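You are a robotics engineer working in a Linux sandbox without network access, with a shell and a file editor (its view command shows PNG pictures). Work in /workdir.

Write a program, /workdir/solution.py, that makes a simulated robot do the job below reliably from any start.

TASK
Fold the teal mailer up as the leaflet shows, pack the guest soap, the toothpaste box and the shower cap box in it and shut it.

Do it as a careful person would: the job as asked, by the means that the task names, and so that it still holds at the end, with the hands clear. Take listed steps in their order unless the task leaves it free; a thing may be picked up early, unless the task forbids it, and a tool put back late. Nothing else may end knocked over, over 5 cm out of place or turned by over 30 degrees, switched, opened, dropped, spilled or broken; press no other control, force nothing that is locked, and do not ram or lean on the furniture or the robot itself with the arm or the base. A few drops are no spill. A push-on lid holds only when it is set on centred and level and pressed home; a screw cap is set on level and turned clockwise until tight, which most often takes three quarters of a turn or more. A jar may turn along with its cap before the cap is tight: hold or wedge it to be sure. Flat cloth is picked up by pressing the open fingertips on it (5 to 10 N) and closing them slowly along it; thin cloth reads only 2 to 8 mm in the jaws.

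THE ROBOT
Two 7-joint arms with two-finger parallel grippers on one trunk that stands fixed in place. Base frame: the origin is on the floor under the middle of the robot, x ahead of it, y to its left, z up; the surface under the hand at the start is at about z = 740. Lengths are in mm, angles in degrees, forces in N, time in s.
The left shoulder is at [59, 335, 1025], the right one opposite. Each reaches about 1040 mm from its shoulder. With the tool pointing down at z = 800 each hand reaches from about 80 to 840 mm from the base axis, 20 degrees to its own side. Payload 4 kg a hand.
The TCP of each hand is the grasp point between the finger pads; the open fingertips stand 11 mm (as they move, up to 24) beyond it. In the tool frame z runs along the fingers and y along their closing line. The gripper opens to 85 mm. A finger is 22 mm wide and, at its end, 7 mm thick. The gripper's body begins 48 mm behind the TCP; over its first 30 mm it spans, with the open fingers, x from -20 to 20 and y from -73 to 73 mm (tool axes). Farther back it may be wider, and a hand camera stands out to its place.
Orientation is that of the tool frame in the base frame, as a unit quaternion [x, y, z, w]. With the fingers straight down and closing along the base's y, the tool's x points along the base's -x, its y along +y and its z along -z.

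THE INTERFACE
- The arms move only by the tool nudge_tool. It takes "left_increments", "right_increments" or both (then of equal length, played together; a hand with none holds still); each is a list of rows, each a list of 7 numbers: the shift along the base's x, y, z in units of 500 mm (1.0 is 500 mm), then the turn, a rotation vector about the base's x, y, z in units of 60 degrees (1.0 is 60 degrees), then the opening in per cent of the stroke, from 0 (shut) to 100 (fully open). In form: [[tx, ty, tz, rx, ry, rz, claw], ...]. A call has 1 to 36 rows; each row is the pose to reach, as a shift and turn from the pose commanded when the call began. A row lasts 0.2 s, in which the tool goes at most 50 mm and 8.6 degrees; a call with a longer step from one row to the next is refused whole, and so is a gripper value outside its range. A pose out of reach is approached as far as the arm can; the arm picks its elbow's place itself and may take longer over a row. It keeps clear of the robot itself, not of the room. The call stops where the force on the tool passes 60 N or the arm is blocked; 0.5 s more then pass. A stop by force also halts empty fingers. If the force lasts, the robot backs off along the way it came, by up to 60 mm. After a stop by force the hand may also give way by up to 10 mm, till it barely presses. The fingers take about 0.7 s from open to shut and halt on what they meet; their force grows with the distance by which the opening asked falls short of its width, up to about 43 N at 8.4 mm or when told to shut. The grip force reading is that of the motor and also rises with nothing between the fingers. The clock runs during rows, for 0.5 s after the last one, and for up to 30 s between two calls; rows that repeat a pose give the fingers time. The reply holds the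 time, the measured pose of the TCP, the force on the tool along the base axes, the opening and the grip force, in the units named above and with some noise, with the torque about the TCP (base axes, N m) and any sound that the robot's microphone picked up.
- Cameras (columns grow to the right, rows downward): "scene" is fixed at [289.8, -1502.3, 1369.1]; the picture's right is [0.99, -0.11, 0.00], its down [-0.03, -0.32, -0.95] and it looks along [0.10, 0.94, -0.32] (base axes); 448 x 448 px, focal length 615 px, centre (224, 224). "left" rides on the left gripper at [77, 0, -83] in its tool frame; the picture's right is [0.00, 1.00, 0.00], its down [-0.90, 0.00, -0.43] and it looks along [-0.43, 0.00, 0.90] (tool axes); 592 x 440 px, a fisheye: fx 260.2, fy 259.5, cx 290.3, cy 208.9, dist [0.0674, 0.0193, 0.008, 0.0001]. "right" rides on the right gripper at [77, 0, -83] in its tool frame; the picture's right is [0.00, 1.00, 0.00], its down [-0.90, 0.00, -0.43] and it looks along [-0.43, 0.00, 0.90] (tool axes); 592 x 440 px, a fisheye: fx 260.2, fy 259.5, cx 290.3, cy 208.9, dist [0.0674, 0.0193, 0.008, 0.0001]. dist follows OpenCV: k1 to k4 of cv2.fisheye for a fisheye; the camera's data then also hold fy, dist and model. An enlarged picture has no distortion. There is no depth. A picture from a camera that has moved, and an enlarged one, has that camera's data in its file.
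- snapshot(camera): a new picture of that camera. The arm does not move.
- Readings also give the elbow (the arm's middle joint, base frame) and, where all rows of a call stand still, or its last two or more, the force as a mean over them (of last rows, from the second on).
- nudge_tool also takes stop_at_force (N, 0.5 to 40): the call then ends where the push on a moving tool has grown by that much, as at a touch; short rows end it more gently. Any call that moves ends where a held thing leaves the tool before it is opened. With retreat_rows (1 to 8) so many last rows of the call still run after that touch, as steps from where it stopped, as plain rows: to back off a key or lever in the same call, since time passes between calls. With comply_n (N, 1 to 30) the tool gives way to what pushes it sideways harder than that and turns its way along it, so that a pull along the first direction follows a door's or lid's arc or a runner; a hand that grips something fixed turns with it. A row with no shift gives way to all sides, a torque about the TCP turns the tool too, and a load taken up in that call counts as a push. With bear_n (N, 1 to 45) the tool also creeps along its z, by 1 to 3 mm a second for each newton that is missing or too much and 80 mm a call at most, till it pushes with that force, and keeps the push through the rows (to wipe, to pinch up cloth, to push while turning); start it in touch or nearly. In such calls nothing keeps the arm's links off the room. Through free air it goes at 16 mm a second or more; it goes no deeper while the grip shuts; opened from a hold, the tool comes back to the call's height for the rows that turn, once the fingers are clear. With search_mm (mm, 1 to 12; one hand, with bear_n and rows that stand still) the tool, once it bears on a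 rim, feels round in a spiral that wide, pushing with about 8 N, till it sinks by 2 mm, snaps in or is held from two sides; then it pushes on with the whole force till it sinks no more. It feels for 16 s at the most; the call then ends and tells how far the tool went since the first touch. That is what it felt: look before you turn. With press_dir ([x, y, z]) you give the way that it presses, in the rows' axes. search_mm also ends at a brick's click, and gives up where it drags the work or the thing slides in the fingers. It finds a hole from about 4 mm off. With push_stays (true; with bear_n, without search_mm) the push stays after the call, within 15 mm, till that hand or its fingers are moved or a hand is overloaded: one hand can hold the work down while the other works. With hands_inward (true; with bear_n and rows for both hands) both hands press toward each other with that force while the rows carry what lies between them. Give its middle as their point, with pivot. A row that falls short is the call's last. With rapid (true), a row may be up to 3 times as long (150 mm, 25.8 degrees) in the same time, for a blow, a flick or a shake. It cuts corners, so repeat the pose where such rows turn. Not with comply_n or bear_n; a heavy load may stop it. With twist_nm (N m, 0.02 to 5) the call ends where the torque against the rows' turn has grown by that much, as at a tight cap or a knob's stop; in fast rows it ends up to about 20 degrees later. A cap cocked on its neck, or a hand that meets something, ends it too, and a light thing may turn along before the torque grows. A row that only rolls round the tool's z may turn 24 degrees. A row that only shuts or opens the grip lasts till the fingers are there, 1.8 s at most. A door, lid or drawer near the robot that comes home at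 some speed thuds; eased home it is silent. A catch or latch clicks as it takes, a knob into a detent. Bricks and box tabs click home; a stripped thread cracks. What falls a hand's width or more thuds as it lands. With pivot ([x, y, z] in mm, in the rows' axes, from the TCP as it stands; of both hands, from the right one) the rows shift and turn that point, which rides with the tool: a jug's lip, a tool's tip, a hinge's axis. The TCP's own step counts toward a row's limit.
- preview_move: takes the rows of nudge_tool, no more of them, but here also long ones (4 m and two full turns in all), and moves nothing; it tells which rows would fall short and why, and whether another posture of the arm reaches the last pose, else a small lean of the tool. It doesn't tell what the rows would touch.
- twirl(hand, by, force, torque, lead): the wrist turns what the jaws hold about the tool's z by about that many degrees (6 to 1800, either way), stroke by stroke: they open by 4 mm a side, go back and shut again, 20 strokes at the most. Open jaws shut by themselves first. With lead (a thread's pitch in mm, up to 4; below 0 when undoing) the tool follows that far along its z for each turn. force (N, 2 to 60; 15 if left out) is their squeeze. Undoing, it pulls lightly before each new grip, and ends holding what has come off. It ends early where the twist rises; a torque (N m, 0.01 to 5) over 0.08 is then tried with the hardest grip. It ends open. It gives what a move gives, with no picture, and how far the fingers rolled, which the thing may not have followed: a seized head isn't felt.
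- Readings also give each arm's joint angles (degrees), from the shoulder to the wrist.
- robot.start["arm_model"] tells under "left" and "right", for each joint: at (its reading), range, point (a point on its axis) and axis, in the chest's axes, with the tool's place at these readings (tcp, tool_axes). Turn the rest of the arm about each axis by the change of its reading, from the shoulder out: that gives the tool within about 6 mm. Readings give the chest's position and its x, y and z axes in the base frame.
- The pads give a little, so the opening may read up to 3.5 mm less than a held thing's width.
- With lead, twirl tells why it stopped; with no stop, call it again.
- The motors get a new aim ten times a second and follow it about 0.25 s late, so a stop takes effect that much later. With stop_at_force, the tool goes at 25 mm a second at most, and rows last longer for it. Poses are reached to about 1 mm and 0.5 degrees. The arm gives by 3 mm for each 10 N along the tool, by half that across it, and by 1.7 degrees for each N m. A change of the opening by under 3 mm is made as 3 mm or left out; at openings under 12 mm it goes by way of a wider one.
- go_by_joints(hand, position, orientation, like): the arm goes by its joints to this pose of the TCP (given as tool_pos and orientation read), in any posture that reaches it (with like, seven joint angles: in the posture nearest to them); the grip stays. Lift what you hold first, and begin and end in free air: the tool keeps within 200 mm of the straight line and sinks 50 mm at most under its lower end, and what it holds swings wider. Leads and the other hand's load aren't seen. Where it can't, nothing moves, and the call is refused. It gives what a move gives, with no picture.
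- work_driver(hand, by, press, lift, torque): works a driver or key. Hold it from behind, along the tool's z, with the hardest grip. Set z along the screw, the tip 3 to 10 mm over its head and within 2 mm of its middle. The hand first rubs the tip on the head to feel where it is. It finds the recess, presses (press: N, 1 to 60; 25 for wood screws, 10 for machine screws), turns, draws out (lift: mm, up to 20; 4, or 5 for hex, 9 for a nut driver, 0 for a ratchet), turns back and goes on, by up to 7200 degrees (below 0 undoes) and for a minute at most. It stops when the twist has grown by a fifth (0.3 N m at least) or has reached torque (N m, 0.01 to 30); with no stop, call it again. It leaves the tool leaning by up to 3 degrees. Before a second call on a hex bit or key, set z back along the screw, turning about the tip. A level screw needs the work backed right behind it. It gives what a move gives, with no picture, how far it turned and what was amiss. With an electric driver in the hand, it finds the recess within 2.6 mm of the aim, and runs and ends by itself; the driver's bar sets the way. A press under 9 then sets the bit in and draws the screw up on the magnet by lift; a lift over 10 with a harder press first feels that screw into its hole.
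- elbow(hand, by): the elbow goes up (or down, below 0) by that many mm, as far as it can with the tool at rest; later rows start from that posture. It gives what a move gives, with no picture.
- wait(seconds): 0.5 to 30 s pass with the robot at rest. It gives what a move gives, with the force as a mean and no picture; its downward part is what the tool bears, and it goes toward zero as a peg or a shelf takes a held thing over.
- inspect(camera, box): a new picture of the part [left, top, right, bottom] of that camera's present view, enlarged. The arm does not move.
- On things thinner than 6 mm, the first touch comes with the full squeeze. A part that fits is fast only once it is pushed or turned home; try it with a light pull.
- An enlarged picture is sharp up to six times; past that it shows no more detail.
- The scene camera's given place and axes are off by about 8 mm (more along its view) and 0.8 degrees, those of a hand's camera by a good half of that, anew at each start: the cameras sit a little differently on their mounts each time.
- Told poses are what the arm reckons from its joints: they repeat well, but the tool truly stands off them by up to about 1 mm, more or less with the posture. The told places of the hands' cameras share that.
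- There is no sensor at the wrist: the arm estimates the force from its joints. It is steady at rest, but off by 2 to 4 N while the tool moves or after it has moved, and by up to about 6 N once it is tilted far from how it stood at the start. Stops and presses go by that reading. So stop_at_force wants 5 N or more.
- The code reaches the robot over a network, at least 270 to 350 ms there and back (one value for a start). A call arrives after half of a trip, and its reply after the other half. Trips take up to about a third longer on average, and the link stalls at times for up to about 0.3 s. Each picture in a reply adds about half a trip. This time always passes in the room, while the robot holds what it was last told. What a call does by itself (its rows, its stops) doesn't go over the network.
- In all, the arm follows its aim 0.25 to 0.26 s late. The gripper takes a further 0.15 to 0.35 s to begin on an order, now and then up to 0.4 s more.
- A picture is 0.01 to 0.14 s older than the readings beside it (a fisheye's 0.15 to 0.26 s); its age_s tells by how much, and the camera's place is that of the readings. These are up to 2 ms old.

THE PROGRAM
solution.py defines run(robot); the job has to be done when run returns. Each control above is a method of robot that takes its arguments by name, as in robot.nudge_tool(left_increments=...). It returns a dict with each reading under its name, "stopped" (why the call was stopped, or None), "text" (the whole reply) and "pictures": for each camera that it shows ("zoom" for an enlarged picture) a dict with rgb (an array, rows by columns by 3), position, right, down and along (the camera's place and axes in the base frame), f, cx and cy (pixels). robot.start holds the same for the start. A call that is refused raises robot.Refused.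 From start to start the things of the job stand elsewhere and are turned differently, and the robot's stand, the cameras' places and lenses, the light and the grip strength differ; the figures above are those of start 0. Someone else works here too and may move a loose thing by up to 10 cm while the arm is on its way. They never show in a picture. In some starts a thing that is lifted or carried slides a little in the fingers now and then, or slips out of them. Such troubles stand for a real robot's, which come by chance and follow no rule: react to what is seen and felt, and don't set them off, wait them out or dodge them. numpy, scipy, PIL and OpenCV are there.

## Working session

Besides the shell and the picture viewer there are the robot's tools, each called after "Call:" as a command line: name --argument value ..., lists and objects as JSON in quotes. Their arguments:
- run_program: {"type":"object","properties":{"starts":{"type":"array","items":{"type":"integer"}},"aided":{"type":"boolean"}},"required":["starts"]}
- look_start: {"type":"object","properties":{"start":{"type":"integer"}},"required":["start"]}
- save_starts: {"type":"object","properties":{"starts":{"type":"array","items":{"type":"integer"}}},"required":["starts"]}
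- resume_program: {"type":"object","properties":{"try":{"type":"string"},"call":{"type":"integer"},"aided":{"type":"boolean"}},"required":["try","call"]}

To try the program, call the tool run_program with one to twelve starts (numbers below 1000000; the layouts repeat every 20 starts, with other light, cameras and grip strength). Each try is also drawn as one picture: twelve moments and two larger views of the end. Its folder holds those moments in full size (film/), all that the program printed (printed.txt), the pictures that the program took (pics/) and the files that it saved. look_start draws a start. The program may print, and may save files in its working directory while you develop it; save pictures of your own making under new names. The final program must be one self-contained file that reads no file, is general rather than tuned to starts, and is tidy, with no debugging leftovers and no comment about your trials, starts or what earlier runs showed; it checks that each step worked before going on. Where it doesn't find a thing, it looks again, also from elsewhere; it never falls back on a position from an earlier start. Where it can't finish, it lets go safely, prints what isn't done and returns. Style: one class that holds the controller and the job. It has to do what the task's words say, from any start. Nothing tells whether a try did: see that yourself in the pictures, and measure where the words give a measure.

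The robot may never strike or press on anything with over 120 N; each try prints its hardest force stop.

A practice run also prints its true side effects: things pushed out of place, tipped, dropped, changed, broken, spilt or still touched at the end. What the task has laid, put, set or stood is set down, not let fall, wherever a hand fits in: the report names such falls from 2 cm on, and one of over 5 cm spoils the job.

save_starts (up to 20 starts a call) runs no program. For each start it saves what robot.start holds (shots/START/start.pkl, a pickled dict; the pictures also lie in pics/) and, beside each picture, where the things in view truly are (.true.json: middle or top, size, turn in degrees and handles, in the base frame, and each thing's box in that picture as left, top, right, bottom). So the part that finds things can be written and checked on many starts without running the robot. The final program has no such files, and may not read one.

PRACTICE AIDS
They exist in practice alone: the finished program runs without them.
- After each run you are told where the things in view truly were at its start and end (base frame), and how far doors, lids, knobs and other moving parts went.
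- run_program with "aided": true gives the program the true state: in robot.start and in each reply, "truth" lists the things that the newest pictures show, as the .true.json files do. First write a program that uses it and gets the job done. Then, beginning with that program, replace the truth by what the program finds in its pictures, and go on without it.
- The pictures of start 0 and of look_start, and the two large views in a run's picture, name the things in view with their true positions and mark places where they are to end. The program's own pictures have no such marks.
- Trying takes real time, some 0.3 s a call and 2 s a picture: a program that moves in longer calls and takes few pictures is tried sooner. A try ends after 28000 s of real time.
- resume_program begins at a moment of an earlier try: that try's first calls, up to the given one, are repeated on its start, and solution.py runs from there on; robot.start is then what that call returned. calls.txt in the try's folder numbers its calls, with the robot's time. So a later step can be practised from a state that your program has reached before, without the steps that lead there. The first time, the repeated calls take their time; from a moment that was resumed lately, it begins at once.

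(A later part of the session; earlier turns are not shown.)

View /workdir/pics/misses_050.png

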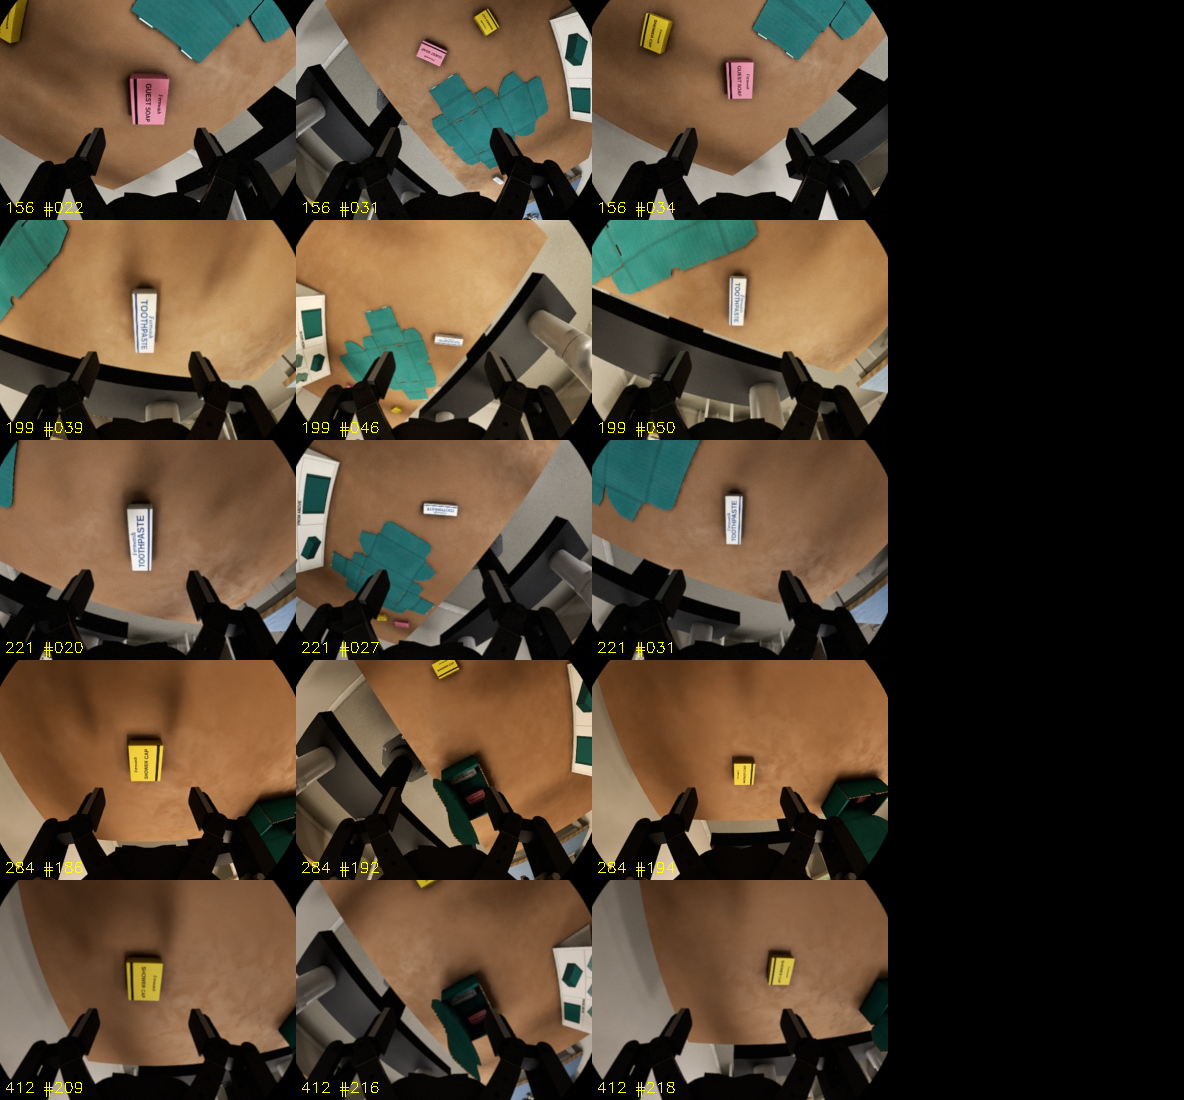

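```bash
cd /workdir && md5sum solution.py runs/049_*/solution.py runs/050_*/solution.py | cut -d' ' -f1 | sort | uniq -c; grep -nE "open\(|truth|imread|imwrite|pickle|np\.(load|save)|#>" solution.py; grep -c "^class " solution.py
```

```text
     21 d5b3026689bd1a580ffe27588da95ec6
1
```

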